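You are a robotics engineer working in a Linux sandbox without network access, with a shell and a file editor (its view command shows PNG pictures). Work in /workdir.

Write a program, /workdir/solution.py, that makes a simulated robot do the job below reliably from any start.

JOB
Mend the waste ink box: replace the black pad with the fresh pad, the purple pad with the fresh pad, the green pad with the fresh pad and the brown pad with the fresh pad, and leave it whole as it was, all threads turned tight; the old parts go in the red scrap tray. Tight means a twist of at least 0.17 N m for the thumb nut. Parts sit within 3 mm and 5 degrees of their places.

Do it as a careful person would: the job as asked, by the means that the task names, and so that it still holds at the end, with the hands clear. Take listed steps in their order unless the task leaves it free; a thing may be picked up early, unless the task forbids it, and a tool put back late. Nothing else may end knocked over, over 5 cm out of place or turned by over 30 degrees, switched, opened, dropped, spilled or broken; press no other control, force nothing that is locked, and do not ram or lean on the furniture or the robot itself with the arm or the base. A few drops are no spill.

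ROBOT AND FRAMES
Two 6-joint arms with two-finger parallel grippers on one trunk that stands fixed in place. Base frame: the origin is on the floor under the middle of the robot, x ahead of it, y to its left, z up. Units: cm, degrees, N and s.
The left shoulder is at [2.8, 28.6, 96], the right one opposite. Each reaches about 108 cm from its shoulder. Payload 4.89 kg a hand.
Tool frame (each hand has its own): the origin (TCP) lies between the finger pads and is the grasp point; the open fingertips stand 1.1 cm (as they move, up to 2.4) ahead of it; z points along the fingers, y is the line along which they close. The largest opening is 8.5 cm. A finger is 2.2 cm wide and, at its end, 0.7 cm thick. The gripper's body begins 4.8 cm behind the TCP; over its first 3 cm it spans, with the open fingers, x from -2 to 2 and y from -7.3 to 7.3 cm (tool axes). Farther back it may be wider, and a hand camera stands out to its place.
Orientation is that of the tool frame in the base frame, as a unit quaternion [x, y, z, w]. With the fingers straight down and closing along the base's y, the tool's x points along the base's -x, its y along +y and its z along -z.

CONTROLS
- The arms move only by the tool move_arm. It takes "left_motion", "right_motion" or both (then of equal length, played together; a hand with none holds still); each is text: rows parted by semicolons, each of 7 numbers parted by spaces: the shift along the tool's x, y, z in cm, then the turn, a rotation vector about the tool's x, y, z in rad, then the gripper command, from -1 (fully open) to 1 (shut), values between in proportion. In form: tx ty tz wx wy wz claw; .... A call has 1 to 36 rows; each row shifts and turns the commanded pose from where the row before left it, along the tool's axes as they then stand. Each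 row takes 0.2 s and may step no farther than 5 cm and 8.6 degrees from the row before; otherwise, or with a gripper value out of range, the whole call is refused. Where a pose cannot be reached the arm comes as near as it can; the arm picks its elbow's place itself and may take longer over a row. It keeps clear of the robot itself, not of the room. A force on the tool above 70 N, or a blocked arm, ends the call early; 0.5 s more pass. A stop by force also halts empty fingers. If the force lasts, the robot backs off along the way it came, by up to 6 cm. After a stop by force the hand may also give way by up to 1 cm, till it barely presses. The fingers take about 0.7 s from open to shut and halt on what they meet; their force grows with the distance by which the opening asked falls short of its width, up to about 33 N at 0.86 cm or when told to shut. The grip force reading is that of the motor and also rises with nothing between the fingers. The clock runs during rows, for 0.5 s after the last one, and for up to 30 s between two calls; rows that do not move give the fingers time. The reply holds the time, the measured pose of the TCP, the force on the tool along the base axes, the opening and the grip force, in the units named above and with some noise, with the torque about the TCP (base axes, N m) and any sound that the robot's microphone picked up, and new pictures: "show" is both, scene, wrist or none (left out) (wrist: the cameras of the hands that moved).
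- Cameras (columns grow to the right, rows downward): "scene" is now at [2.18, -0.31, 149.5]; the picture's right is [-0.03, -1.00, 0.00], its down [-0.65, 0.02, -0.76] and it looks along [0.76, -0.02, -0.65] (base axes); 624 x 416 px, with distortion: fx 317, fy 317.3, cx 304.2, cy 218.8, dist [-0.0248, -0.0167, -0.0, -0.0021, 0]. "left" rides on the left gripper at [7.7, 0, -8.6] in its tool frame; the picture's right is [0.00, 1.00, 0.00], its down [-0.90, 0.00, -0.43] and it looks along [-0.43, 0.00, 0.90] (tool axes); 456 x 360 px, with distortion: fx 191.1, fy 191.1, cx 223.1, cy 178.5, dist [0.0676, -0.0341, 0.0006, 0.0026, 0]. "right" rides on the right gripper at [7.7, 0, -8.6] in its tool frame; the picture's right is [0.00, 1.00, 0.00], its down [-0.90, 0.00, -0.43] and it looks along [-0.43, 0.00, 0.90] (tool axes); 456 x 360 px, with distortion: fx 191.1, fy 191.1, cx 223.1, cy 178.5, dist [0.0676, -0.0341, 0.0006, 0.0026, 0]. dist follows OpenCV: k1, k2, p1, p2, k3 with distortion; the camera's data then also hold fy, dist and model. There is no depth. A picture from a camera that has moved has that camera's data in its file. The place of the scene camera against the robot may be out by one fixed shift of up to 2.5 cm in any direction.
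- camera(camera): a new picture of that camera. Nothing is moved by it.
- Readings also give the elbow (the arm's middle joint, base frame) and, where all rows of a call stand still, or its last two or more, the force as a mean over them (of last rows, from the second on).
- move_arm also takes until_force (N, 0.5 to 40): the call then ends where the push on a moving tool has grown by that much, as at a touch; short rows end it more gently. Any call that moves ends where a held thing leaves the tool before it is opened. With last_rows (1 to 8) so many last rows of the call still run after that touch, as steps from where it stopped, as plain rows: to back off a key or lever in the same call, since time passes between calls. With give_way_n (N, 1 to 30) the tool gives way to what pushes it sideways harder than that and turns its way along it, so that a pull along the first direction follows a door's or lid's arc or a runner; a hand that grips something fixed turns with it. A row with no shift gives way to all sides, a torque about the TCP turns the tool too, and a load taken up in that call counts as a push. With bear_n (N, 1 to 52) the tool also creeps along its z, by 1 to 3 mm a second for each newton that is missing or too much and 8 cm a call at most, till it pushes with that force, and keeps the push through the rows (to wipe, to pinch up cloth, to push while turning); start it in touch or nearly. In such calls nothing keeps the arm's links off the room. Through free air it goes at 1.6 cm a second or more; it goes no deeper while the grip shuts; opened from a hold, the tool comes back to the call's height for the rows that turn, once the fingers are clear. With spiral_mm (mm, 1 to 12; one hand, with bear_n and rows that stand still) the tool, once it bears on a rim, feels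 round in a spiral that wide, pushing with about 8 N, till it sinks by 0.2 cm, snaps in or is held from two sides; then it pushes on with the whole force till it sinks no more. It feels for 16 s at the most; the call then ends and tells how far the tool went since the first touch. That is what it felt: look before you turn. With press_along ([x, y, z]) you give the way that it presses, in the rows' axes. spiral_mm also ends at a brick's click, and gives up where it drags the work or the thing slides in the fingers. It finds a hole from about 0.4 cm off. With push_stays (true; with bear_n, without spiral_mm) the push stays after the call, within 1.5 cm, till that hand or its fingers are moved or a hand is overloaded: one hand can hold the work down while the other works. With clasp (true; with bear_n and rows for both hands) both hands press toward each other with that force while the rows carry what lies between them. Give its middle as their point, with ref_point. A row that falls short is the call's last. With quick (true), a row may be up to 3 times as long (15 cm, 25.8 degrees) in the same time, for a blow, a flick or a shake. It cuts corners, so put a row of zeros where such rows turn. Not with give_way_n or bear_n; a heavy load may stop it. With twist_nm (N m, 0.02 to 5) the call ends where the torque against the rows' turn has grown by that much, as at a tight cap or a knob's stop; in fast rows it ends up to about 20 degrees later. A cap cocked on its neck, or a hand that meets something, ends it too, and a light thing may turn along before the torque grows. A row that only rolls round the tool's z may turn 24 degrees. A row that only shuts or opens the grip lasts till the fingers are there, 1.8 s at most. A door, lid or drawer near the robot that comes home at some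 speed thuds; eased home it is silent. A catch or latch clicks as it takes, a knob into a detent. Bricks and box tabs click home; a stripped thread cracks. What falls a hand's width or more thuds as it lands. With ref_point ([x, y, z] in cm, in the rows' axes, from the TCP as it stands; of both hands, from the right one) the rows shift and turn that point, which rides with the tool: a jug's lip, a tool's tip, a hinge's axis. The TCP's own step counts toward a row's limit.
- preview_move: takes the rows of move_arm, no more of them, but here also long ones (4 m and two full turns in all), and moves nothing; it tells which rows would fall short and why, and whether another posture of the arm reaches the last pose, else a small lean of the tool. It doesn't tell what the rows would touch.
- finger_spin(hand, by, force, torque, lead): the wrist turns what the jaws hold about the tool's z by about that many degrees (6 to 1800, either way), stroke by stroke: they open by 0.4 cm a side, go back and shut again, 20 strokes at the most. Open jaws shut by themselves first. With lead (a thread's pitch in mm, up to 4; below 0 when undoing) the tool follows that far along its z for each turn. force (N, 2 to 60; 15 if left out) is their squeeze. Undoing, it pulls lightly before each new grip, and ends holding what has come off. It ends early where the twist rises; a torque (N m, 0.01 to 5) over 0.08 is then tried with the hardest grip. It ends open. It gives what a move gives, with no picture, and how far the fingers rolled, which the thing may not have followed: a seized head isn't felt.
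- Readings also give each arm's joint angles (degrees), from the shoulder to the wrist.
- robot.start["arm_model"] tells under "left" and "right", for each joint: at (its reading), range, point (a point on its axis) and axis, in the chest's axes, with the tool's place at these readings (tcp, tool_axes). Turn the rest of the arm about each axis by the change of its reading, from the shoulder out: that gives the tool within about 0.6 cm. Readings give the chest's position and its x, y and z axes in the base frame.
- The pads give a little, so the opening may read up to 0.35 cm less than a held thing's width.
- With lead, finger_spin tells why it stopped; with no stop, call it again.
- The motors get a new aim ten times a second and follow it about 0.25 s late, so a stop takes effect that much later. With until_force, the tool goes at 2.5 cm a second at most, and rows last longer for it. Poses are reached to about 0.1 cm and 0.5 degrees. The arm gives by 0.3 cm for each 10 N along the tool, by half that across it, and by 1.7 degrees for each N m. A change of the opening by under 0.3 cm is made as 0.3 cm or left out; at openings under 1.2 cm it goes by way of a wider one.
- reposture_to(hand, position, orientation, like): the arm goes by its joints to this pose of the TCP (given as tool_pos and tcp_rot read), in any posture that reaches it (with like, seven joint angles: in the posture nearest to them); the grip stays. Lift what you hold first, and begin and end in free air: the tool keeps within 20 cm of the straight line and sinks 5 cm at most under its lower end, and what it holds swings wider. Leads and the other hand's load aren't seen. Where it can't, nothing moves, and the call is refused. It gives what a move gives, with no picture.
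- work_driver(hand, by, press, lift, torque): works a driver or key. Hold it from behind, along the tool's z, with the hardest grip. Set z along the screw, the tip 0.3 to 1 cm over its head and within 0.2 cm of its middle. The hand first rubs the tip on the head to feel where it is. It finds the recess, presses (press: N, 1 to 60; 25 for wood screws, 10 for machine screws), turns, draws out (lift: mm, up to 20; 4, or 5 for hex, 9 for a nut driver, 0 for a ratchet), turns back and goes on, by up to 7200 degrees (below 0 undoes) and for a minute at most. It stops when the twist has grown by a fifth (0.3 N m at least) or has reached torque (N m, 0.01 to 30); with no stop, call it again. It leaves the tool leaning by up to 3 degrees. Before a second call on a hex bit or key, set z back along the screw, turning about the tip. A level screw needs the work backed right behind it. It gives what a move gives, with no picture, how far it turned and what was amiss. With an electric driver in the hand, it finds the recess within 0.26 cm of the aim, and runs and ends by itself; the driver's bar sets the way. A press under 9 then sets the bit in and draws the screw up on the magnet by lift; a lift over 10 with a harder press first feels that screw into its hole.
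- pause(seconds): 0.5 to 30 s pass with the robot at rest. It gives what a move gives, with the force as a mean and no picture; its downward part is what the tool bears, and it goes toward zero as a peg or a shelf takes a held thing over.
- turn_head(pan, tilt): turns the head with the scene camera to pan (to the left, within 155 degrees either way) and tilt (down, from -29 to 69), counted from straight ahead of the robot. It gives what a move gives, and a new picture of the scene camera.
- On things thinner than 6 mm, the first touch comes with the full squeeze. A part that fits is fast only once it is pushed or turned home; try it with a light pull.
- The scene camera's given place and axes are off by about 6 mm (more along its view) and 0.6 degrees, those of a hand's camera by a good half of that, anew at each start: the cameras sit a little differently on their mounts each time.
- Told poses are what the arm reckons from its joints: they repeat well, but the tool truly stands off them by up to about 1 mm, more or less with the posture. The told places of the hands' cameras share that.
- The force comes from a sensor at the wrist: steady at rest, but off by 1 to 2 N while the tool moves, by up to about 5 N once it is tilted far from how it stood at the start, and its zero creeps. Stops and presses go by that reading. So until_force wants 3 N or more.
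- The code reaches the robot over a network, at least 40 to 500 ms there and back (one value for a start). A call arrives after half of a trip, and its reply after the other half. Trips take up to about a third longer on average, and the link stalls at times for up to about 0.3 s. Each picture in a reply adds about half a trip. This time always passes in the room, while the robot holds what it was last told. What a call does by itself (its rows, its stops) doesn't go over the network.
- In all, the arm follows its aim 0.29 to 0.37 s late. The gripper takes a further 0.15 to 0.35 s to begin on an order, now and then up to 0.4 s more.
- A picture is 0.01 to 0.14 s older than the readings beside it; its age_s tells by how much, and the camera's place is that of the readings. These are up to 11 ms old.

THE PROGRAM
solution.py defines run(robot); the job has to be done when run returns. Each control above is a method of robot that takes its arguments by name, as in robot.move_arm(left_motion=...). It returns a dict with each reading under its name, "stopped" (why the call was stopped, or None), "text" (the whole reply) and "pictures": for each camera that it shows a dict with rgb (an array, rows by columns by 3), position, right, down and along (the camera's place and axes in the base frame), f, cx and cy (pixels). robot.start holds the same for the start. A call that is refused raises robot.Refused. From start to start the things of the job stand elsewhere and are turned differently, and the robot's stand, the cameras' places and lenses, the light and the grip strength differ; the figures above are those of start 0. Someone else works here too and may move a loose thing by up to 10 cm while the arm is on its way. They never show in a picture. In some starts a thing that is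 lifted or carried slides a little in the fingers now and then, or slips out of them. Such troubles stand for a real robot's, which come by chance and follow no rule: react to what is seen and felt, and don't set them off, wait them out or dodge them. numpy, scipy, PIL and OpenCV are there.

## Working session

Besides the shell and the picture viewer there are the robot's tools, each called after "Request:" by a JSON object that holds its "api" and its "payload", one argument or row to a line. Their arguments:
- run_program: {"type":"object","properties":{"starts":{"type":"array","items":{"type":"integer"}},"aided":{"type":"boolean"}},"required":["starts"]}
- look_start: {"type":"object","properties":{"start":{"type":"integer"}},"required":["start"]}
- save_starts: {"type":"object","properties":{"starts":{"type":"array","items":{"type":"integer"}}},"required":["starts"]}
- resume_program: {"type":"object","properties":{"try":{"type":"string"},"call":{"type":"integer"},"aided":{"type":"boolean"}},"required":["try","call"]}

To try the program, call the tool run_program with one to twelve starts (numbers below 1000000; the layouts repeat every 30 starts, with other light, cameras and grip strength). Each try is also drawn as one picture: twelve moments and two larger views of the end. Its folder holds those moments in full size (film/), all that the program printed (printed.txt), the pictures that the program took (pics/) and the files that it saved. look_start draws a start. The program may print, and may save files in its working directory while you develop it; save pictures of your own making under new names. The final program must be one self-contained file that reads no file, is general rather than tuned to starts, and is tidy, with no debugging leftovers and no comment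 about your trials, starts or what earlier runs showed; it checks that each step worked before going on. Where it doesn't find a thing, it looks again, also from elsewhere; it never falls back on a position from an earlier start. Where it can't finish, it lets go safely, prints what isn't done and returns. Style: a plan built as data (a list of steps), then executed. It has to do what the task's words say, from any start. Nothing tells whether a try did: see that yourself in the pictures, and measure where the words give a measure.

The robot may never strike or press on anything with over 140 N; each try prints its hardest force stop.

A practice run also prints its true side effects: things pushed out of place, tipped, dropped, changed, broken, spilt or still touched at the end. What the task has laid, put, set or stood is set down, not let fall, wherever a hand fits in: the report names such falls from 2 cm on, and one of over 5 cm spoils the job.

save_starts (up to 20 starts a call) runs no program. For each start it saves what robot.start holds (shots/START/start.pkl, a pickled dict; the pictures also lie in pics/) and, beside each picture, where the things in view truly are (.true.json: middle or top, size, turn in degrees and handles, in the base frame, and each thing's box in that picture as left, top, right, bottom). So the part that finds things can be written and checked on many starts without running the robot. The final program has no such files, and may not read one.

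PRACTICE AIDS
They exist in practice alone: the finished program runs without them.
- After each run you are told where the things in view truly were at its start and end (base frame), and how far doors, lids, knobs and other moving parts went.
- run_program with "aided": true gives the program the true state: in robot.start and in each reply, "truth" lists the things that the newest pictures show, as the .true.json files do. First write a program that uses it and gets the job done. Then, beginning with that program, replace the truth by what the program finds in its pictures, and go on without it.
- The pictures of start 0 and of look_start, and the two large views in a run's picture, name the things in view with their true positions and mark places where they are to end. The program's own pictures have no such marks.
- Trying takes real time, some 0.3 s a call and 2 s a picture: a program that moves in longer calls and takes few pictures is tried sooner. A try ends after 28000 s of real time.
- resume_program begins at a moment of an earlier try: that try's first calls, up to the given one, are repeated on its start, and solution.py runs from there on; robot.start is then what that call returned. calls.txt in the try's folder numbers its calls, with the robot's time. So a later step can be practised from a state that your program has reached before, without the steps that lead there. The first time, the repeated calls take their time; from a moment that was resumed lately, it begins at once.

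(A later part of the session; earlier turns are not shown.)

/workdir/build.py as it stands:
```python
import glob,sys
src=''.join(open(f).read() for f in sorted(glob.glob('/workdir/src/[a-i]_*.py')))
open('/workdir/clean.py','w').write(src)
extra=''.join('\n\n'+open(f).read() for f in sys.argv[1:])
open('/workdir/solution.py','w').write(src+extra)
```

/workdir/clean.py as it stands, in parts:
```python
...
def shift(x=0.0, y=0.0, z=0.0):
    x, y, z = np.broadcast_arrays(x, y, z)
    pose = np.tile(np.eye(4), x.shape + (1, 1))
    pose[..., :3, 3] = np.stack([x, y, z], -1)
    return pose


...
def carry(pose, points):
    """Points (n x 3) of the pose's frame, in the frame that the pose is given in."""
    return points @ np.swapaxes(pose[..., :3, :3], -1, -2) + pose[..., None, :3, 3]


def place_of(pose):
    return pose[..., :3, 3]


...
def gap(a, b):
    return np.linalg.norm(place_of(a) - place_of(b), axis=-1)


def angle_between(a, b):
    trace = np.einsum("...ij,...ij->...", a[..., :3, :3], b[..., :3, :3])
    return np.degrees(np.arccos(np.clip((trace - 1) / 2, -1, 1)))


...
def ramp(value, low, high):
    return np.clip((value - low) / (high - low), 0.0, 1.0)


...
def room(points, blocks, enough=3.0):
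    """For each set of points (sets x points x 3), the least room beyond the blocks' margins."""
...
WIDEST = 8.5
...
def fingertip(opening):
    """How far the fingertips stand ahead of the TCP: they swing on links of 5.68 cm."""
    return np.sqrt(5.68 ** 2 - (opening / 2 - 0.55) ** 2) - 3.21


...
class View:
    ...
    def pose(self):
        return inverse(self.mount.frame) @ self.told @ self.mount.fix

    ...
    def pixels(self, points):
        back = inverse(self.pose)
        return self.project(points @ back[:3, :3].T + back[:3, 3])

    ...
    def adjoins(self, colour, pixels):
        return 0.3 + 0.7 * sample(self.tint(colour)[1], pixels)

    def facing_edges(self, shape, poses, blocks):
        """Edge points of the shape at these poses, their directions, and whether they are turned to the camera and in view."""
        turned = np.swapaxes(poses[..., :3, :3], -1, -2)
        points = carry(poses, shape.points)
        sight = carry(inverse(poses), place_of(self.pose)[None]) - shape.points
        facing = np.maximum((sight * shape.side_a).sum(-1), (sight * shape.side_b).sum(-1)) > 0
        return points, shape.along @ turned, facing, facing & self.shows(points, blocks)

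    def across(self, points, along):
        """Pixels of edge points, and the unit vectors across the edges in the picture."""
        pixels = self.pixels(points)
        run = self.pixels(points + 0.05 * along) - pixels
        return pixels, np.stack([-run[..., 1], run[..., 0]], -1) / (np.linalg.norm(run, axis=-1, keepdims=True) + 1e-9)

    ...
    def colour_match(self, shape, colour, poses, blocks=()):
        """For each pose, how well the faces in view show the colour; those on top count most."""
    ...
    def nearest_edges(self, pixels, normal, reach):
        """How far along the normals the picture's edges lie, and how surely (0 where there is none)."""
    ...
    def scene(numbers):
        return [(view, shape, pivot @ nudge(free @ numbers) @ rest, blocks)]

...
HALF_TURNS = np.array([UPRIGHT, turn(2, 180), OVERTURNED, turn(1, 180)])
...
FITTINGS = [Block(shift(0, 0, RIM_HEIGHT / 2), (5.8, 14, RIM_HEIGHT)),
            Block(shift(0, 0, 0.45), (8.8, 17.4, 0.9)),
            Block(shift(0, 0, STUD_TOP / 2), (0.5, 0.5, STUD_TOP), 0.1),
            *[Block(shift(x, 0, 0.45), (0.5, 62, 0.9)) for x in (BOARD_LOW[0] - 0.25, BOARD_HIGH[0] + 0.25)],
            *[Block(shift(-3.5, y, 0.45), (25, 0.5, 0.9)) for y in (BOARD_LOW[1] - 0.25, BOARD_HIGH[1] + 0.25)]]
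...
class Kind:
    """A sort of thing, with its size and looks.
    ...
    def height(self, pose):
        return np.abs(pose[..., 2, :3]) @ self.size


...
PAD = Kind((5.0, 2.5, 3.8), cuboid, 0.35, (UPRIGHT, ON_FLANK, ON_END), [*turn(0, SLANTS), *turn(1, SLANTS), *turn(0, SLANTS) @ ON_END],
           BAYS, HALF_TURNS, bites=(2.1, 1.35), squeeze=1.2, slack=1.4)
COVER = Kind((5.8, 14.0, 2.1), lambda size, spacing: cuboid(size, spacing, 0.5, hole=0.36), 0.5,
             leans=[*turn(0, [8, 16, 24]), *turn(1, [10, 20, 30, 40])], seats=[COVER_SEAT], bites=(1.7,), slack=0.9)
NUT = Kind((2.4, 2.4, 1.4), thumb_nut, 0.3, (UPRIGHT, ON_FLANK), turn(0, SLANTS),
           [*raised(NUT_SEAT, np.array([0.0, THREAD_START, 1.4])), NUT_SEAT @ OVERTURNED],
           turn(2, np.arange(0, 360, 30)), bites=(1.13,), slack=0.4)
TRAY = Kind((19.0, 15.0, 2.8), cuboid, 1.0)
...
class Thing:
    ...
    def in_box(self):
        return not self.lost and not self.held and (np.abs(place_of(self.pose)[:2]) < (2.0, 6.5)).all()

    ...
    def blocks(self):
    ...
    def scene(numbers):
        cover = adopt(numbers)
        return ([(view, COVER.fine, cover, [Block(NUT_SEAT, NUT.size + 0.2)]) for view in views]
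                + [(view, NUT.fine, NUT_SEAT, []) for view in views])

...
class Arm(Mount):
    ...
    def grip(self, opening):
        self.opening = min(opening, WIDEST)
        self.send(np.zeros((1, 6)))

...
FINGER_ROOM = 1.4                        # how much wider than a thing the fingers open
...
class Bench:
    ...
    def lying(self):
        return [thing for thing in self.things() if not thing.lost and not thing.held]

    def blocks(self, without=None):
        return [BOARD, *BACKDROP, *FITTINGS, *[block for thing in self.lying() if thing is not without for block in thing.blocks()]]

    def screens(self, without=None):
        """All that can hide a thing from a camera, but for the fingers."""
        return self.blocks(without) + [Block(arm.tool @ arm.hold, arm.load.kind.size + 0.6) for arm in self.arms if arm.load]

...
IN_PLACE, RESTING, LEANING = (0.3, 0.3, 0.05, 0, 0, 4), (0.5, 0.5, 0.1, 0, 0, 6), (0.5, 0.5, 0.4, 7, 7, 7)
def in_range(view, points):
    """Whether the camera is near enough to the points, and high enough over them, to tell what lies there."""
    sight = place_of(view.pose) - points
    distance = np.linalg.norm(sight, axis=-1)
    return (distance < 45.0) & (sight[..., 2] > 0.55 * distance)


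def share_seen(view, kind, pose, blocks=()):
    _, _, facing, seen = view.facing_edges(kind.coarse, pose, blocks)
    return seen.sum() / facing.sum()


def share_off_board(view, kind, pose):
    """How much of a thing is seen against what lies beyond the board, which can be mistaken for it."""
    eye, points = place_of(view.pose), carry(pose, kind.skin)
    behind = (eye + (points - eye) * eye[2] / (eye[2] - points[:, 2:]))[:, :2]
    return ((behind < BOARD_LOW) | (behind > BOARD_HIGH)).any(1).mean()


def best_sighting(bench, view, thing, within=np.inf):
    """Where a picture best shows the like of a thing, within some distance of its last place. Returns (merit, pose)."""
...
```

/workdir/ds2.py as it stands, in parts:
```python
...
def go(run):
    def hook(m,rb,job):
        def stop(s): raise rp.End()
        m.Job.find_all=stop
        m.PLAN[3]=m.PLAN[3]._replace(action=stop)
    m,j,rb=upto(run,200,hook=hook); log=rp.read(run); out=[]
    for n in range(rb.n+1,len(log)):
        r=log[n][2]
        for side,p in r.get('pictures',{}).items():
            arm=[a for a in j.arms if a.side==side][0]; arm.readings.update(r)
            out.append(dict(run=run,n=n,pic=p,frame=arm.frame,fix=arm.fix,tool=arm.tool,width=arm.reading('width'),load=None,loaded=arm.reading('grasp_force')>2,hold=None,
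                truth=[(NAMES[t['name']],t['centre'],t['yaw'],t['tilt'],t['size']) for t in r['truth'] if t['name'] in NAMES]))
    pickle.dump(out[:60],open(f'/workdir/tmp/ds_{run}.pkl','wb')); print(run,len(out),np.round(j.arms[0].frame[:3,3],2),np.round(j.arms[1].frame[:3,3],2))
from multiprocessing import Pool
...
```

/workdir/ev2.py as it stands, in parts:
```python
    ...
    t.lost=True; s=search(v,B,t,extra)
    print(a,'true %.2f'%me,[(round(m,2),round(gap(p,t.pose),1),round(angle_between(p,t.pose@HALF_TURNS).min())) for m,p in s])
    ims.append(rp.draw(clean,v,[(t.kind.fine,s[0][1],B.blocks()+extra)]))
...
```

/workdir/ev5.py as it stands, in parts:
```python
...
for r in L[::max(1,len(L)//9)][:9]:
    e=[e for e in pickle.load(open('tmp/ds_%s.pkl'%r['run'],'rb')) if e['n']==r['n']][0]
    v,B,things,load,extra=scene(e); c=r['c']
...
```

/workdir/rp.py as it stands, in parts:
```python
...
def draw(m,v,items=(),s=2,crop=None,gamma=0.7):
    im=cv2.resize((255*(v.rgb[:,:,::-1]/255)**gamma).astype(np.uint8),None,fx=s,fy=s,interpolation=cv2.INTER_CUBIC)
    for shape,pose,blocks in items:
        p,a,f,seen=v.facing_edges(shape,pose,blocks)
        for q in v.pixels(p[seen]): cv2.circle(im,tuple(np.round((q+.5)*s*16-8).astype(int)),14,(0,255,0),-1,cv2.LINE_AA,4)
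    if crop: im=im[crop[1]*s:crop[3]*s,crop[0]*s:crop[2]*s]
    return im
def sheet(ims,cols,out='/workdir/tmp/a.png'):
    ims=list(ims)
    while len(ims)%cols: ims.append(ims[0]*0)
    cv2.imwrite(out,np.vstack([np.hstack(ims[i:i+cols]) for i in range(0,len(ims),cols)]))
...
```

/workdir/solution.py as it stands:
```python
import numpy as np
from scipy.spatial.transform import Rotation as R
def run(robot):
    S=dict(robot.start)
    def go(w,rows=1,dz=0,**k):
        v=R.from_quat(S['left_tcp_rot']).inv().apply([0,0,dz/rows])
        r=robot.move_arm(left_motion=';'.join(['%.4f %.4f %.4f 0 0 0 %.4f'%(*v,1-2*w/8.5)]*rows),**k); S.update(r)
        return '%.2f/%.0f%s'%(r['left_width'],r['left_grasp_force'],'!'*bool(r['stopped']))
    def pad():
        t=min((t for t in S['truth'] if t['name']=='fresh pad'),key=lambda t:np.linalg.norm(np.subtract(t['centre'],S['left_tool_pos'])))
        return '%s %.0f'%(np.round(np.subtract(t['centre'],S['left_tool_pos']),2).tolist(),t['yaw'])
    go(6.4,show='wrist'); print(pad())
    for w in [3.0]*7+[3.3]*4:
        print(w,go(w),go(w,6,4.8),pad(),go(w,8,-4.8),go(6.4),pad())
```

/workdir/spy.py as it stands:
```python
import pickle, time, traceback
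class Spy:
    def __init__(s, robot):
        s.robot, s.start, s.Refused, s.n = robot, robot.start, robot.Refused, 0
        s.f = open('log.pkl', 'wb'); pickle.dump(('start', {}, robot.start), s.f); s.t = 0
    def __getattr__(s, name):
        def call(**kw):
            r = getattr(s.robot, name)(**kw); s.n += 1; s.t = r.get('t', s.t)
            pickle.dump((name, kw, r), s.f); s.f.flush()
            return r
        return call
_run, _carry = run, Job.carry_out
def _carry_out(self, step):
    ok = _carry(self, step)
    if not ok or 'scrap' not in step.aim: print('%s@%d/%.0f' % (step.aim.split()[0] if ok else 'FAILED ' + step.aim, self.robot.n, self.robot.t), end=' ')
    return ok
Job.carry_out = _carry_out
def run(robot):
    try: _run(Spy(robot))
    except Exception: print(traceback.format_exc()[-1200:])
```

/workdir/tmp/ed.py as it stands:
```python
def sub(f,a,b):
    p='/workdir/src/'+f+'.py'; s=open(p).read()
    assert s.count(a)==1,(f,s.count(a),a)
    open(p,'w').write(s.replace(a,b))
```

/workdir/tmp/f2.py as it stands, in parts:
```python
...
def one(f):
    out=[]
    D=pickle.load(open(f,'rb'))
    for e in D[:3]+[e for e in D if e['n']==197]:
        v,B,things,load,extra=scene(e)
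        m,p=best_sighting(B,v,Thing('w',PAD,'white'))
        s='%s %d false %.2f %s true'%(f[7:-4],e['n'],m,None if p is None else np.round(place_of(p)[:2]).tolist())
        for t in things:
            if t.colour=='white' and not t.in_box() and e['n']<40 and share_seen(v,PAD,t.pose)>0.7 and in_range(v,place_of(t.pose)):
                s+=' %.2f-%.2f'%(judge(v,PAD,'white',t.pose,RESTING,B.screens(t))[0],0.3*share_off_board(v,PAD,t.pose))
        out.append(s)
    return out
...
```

View /workdir/tmp/a.png

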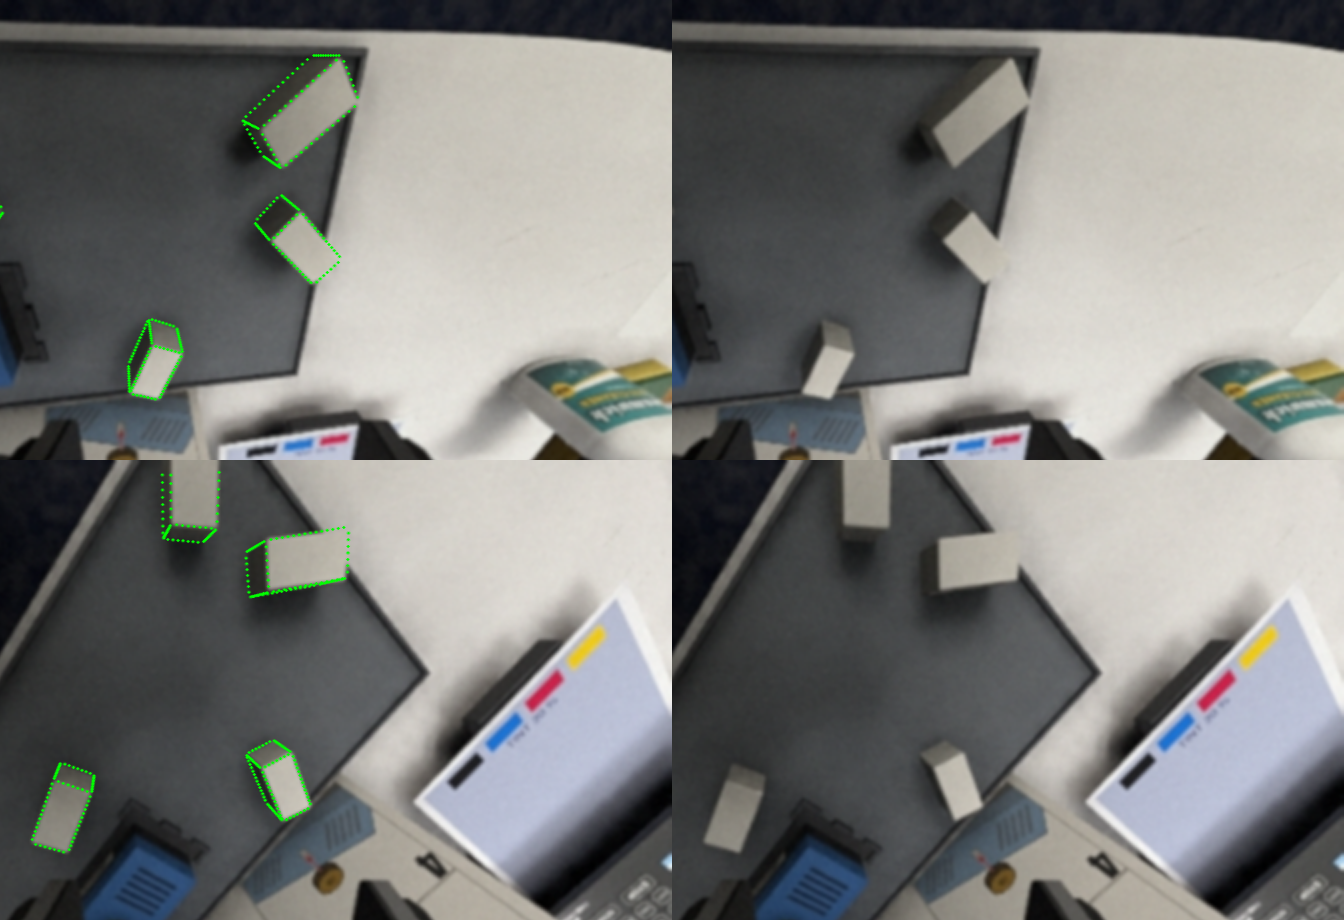

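```bash
cd /workdir && export OMP_NUM_THREADS=1 OPENBLAS_NUM_THREADS=1 && cat tmp/ed.py - > tmp/e7.py <<'E'
sub('g_watch','''            alike = [other for other in missing if other.lost and other.colour == thing.colour] or [thing]
''','''            alike = [other for other in missing if other.lost and other.colour == thing.colour] if thing.lost else [thing]
''')
sub('d_things','''    bites, squeeze: how far down its sides the fingers reach, and by how much they shut under its width.
''','''    bites, pinch: how far down its sides the fingers reach, and to what share of its width they are told to shut.
''')
sub('d_things','bites=(), squeeze=0.6, slack=0.0','bites=(), pinch=0.9, slack=0.0')
sub('d_things','self.bites, self.squeeze, self.slack = bites, squeeze, slack','self.bites, self.pinch, self.slack = bites, pinch, slack')
sub('d_things','squeeze=1.2','pinch=0.6')
sub('d_things','bites=(1.13,), slack','bites=(1.13,), pinch=0.75, slack')
sub('d_things','''        return np.abs(pose[..., 2, :3]) @ self.size
''','''        return np.abs(pose[..., 2, :3]) @ self.size

    def gripped(self, width):
        """About how wide the fingers stand once they hold it."""
        return width * (1 + self.pinch) / 2
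''')
sub('g_bench','''    tools = aims @ shift(z=ahead - fingertip(width - kind.squeeze / 2))
''','''    tools = aims @ shift(z=ahead - fingertip(kind.gripped(width)))
''')
sub('g_bench','''    width = np.where(yaw % 180 == 0, size[1], size[0])
''','''    width = np.where(yaw % 180 == 0, size[1], size[0])
    yaw, tilt, style, width = (values[width < WIDEST - FINGER_ROOM] for values in (yaw, tilt, style, width))
''')
sub('g_bench','fit = (width < WIDEST - FINGER_ROOM) & above_board','fit = above_board')
sub('g_bench','width - thing.kind.squeeze / 2))','thing.kind.gripped(width)))')
sub('h_job','arm.grip(move.width - thing.kind.squeeze)','arm.grip(move.width * thing.kind.pinch)')
sub('h_job','arm.grip(NUT.size[0] - NUT.squeeze)','arm.grip(NUT.size[0] * NUT.pinch)')
E
python3 tmp/e7.py && python3 build.py spy.py && sed -i 's/out\[:60\]/out[:90]/' ds2.py && python3 ds2.py $(ls runs | grep ^015) 2>&1 | grep -v "Warn\|sqrt" && cat > cand.py <<'E'
# gathers all refined candidates, with what is needed to try other merits
import pickle,numpy as np,glob,sys,clean
from clean import *
from ev import scene
rec=[]
_j=clean.judge
def j(view,kind,colour,pose,doubt,blocks=(),frame=None):
    me,p=_j(view,kind,colour,pose,doubt,blocks,frame); sh=kind.fine
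    points,along,facing,seen=view.facing_edges(sh,p,blocks)
    if seen.sum()>=8:
        px,no=view.across(points[seen],along[seen]); off,sure=view.nearest_edges(px,no,1.5); up=p[2,:3]
        rec.append(dict(pose=p,merit=me,met=sure*np.exp(-(off/1.1)**2)*view.adjoins(colour,px),no=no,top=np.maximum(sh.side_a@up,sh.side_b@up).clip(0),seen=seen,facing=facing,
            hue=view.colour_match(sh,colour,p,blocks),off=share_off_board(view,kind,p),share=share_seen(view,kind,p),lean=doubt is LEANING))
    return me,p
clean.judge=j
def run(B,v,t):
    rec.clear(); best_sighting(B,v,t)
    solids=FITTINGS[:1]+[b for o in B.lying() if o is not t for b in o.blocks()]
    return [r for r in rec if r['share']>0.7 and room(carry(r['pose'],t.kind.skin*0.6)[None],solids)[0]>-0.3]
def one(f):
    out=[]; D=pickle.load(open(f,'rb')); rng=np.random.default_rng(len(f))
    for e in D[:2]+D[2::4]:
        if e['loaded']: continue
        v,B,things,load,extra=scene(e)
        odd=[t for t in things if 3<t.tilt<177]
        for t in odd:
            if t.kind is PAD and abs(t.tilt-90)<5: t.kind=Kind((5,5,t.pose[2,3]*2),cuboid,1)
        ok=[t for t in things if t not in odd and t.kind is not TRAY and not t.in_box() and in_range(v,place_of(t.pose)) and share_seen(v,t.kind,t.pose)>0.8 and share_seen(v,t.kind,t.pose,B.screens(t))>0.4]
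        for t in rng.permutation(ok)[:2]:
            P=t.pose; t.pose,t.lost=None,True
            out.append(dict(run=e['run'],n=e['n'],c=t.colour,true=P,tray=P[1,3]<-14,cands=run(B,v,t))); t.pose,t.lost=P,False
        c=rng.choice(['white','black'])
        if not odd: out.append(dict(run=e['run'],n=e['n'],c=c,true=None,cands=run(B,v,Thing(c,PAD,c))))
    return out
if __name__=='__main__':
    from multiprocessing import Pool
    R=sum(Pool(2).map(one,sorted(glob.glob('tmp/ds_015*')+glob.glob('tmp/ds_014*')),1),[]); pickle.dump(R,open('tmp/cand.pkl','wb')); print(len(R))
E
time python3 cand.py
```

```text
015_start19 46 [81.64  2.03 74.41] [81.67  2.07 74.41]
015_start23 62 [86.73  1.98 74.55] [86.83  1.96 74.55]
015_start25 50 [86.61 -3.04 74.51] [86.64 -3.08 74.51]
015_start27 53 [86.73  1.98 74.62] [86.74  2.03 74.62]
015_start29 52 [81.62  1.98 74.54] [81.6   2.   74.54]
Still running in the background as job /tmp/bash_jobs.1000/89e9e4b079cc (pid 5753).
```

```bash
cd /workdir && export OMP_NUM_THREADS=1 OPENBLAS_NUM_THREADS=1 && cat > cand2.py <<'E'
import pickle,numpy as np
from clean import *
R=pickle.load(open('tmp/cand.pkl','rb'))
KIND={'blue':COVER,'yellow':NUT}
def merit(r,kind,w0,hue=(0.05,0.5),mix=0.5):
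    W=w0+(1-w0)*r['top']; w=W[r['seen']]; no=r['no']; met=r['met']
    worst=np.linalg.eigvals(np.linalg.solve(no.T@(w[:,None]*no)+np.eye(2),no.T@((w*met)[:,None]*no))).real.min()
    m=((1-mix)*np.average(met,weights=w)+mix*worst)*(0.4+0.6*ramp(r['hue'],*hue))*(0.5+0.5*ramp(w.sum()/W[r['facing']].sum(),0.15,0.6))
    return m-0.3*r['off']-0.15*(r['pose'][2,3]-kind.height(r['pose'])/2>1.0)
def group(x): return x['c'] if x['c'] in('white','yellow','blue','black') else 'old'
def report(**k):
    print(k)
    for g in ('white','black','old','yellow','blue'):
        T,Fa,wrong=[],[],0
        for x in R:
            if group(x)!=g: continue
            kind=KIND.get(x['c'],PAD); ms=np.array([merit(r,kind,**k) for r in x['cands']]+[0])
            if x['true'] is None: Fa.append(ms.max()); continue
            ok=np.array([gap(r['pose'],x['true'])<0.6 and angle_between(r['pose'],x['true']@np.concatenate([kind.twins,HALF_TURNS[:2]])).min()<(200 if kind is NUT else 12) for r in x['cands']]+[False])
            T.append((ms*ok).max()); Fa.append((ms*~ok).max()) if not ok.any() else None; wrong+=(ms*~ok).max()>max(T[-1],0.45)
        if T: print('  %-6s n %d true p2/10/25/50 %s  false n %d top %s  wrong wins %d'%(g,len(T),np.percentile(T,[2,10,25,50]).round(2),len(Fa),np.sort(Fa)[::-1][[0,1,2,min(9,len(Fa)-1)]].round(2) if len(Fa)>2 else np.round(Fa,2),wrong))
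if __name__=='__main__':
    report(w0=1); report(w0=0.4); report(w0=0.2); report(w0=0.3,hue=(0.1,0.7))
E
python3 cand2.py
```

```text
{'w0': 1}
  white  n 176 true p2/10/25/50 [0.   0.48 0.56 0.65]  false n 114 top [0.52 0.47 0.47 0.4 ]  wrong wins 1
  black  n 26 true p2/10/25/50 [0.38 0.42 0.56 0.63]  false n 78 top [0.5  0.42 0.42 0.33]  wrong wins 0
  old    n 40 true p2/10/25/50 [0.15 0.52 0.56 0.65]  false n 1 top [0.34]  wrong wins 0
  yellow n 77 true p2/10/25/50 [0.5  0.57 0.63 0.7 ]  false n 1 top [0.47]  wrong wins 1
  blue   n 40 true p2/10/25/50 [0.41 0.66 0.68 0.76]  false n 1 top [0.27]  wrong wins 1
{'w0': 0.4}
  white  n 176 true p2/10/25/50 [0.   0.55 0.68 0.74]  false n 114 top [0.54 0.53 0.51 0.4 ]  wrong wins 1
  black  n 26 true p2/10/25/50 [0.44 0.47 0.6  0.69]  false n 78 top [0.46 0.45 0.44 0.37]  wrong wins 0
  old    n 40 true p2/10/25/50 [0.15 0.59 0.66 0.71]  false n 1 top [0.27]  wrong wins 0
  yellow n 77 true p2/10/25/50 [0.53 0.6  0.66 0.71]  false n 1 top [0.4]  wrong wins 0
  blue   n 40 true p2/10/25/50 [0.42 0.69 0.76 0.81]  false n 1 top [0.28]  wrong wins 1
{'w0': 0.2}
  white  n 176 true p2/10/25/50 [0.   0.58 0.75 0.8 ]  false n 114 top [0.6  0.55 0.54 0.42]  wrong wins 1
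  black  n 26 true p2/10/25/50 [0.48 0.5  0.61 0.71]  false n 78 top [0.48 0.47 0.47 0.4 ]  wrong wins 0
  old    n 40 true p2/10/25/50 [0.16 0.61 0.68 0.75]  false n 1 top [0.24]  wrong wins 0
  yellow n 77 true p2/10/25/50 [0.52 0.6  0.65 0.71]  false n 1 top [0.36]  wrong wins 0
  blue   n 40 true p2/10/25/50 [0.42 0.71 0.79 0.82]  false n 1 top [0.29]  wrong wins 2
{'w0': 0.3, 'hue': (0.1, 0.7)}
  white  n 176 true p2/10/25/50 [0.   0.58 0.71 0.77]  false n 114 top [0.57 0.54 0.52 0.4 ]  wrong wins 1
  black  n 26 true p2/10/25/50 [0.44 0.48 0.61 0.7 ]  false n 78 top [0.46 0.46 0.45 0.39]  wrong wins 0
  old    n 40 true p2/10/25/50 [0.13 0.6  0.68 0.74]  false n 1 top [0.25]  wrong wins 0
  yellow n 77 true p2/10/25/50 [0.52 0.6  0.65 0.71]  false n 1 top [0.38]  wrong wins 0
  blue   n 40 true p2/10/25/50 [0.42 0.67 0.76 0.82]  false n 1 top [0.23]  wrong wins 1
```

```bash
cd /workdir && export OMP_NUM_THREADS=1 OPENBLAS_NUM_THREADS=1 && python3 - <<'E'
from cand2 import *
from ev import scene
import rp
k=dict(w0=0.3,hue=(0.1,0.7)); ims=[]
for x in R:
    kind=KIND.get(x['c'],PAD); ms=np.array([merit(r,kind,**k) for r in x['cands']]+[0])
    ok=np.array([x['true'] is not None and gap(r['pose'],x['true'])<0.6 and angle_between(r['pose'],x['true']@np.concatenate([kind.twins,HALF_TURNS[:2]])).min()<(200 if kind is NUT else 12) for r in x['cands']]+[False])
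    t,f=(ms*ok).max(),(ms*~ok).max()
    if (x['true'] is not None and t<0.42) or f>max(t,0.48):
        P=x['cands'][(ms*~ok).argmax()]['pose'] if f>0 else x['true']
        print(len(ims),x['run'],x['n'],x['c'],'true %.2f'%t,None if x['true'] is None else np.round(place_of(x['true']),1),'false %.2f'%f,np.round(place_of(P),1))
        e=[e for e in pickle.load(open('tmp/ds_%s.pkl'%x['run'],'rb')) if e['n']==x['n']][0]; v=scene(e)[0]
        c=np.clip(v.pixels(place_of(P if x['true'] is None else x['true'])[None])[0].round().astype(int),(50,50),(406,310))
        im=rp.draw(None,v,[(kind.fine,P,())],s=2,crop=(c[0]-50,c[1]-50,c[0]+50,c[1]+50)); cv2.putText(im,str(len(ims)),(3,16),0,.6,(0,255,255),1); ims.append(im)
rp.sheet(ims,6)
E
```

```text
0 014_start14 314 brown true 0.36 [ -6.8 -25.2   2.3] false 0.25 [ -6.6 -24.9   2.9]
1 014_start17 189 blue true 0.00 [-10.7  -4.    1. ] false 0.23 [-10.8  -2.2   1.2]
2 014_start19 29 white true 0.00 [-5.3 27.9  2.1] false 0.00 [-5.3 27.9  2.1]
3 014_start2 168 white true 0.00 None false 0.54 [ 3.4 11.7  2.4]
4 014_start4 31 white true 0.00 None false 0.57 [ 3.5 10.9  1.3]
5 014_start6 31 white true 0.00 [-12.4   0.8   1.9] false 0.22 [-14.3 -29.8   1.9]
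6 015_start19 29 white true 0.00 [-5.3 27.8  2.1] false 0.00 [-5.3 27.8  2.1]
7 015_start21 118 yellow true 0.00 [-7.1 -8.8  0.7] false 0.38 [-7.5 -8.4  1.2]
8 015_start22 31 white true 0.00 [ 1.3 12.1  2. ] false 0.52 [ 1.1 10.9  2.5]
9 015_start23 155 white true 0.27 [ 5.1 27.2  1.9] false 0.29 [-2.8 18.   3.8]
10 015_start25 111 blue true 0.54 [-10.6  -4.2   1.1] false 0.61 [-10.7  -8.7   1.1]
11 015_start25 193 white true 0.00 [-6.4 29.   2. ] false 0.33 [-1.9 21.   6.4]
12 015_start25 214 white true 0.00 [-6.4 29.   2. ] false 0.27 [ 2.  12.5  5.8]
13 015_start26 29 white true 0.00 [-8.4 -8.5  1.8] false 0.38 [ 1.2 12.2  5.6]
14 015_start26 331 green true 0.17 [ -5.2 -20.4   2.2] false 0.08 [ -6.3 -20.3   2.2]
15 015_start27 179 white true 0.00 None false 0.50 [  7.8 -16.8   1.9]
16 015_start27 209 white true 0.00 [ 3.1 12.9  1.9] false 0.36 [ 4.4 23.3  2. ]
17 015_start28 96 white true 0.00 [-9.   0.   1.9] false 0.02 [-7.1  8.9  6.3]
18 015_start28 171 purple true 0.00 [ -4.8 -19.8   2.3] false 0.25 [ -4.1 -19.7   1.7]
```

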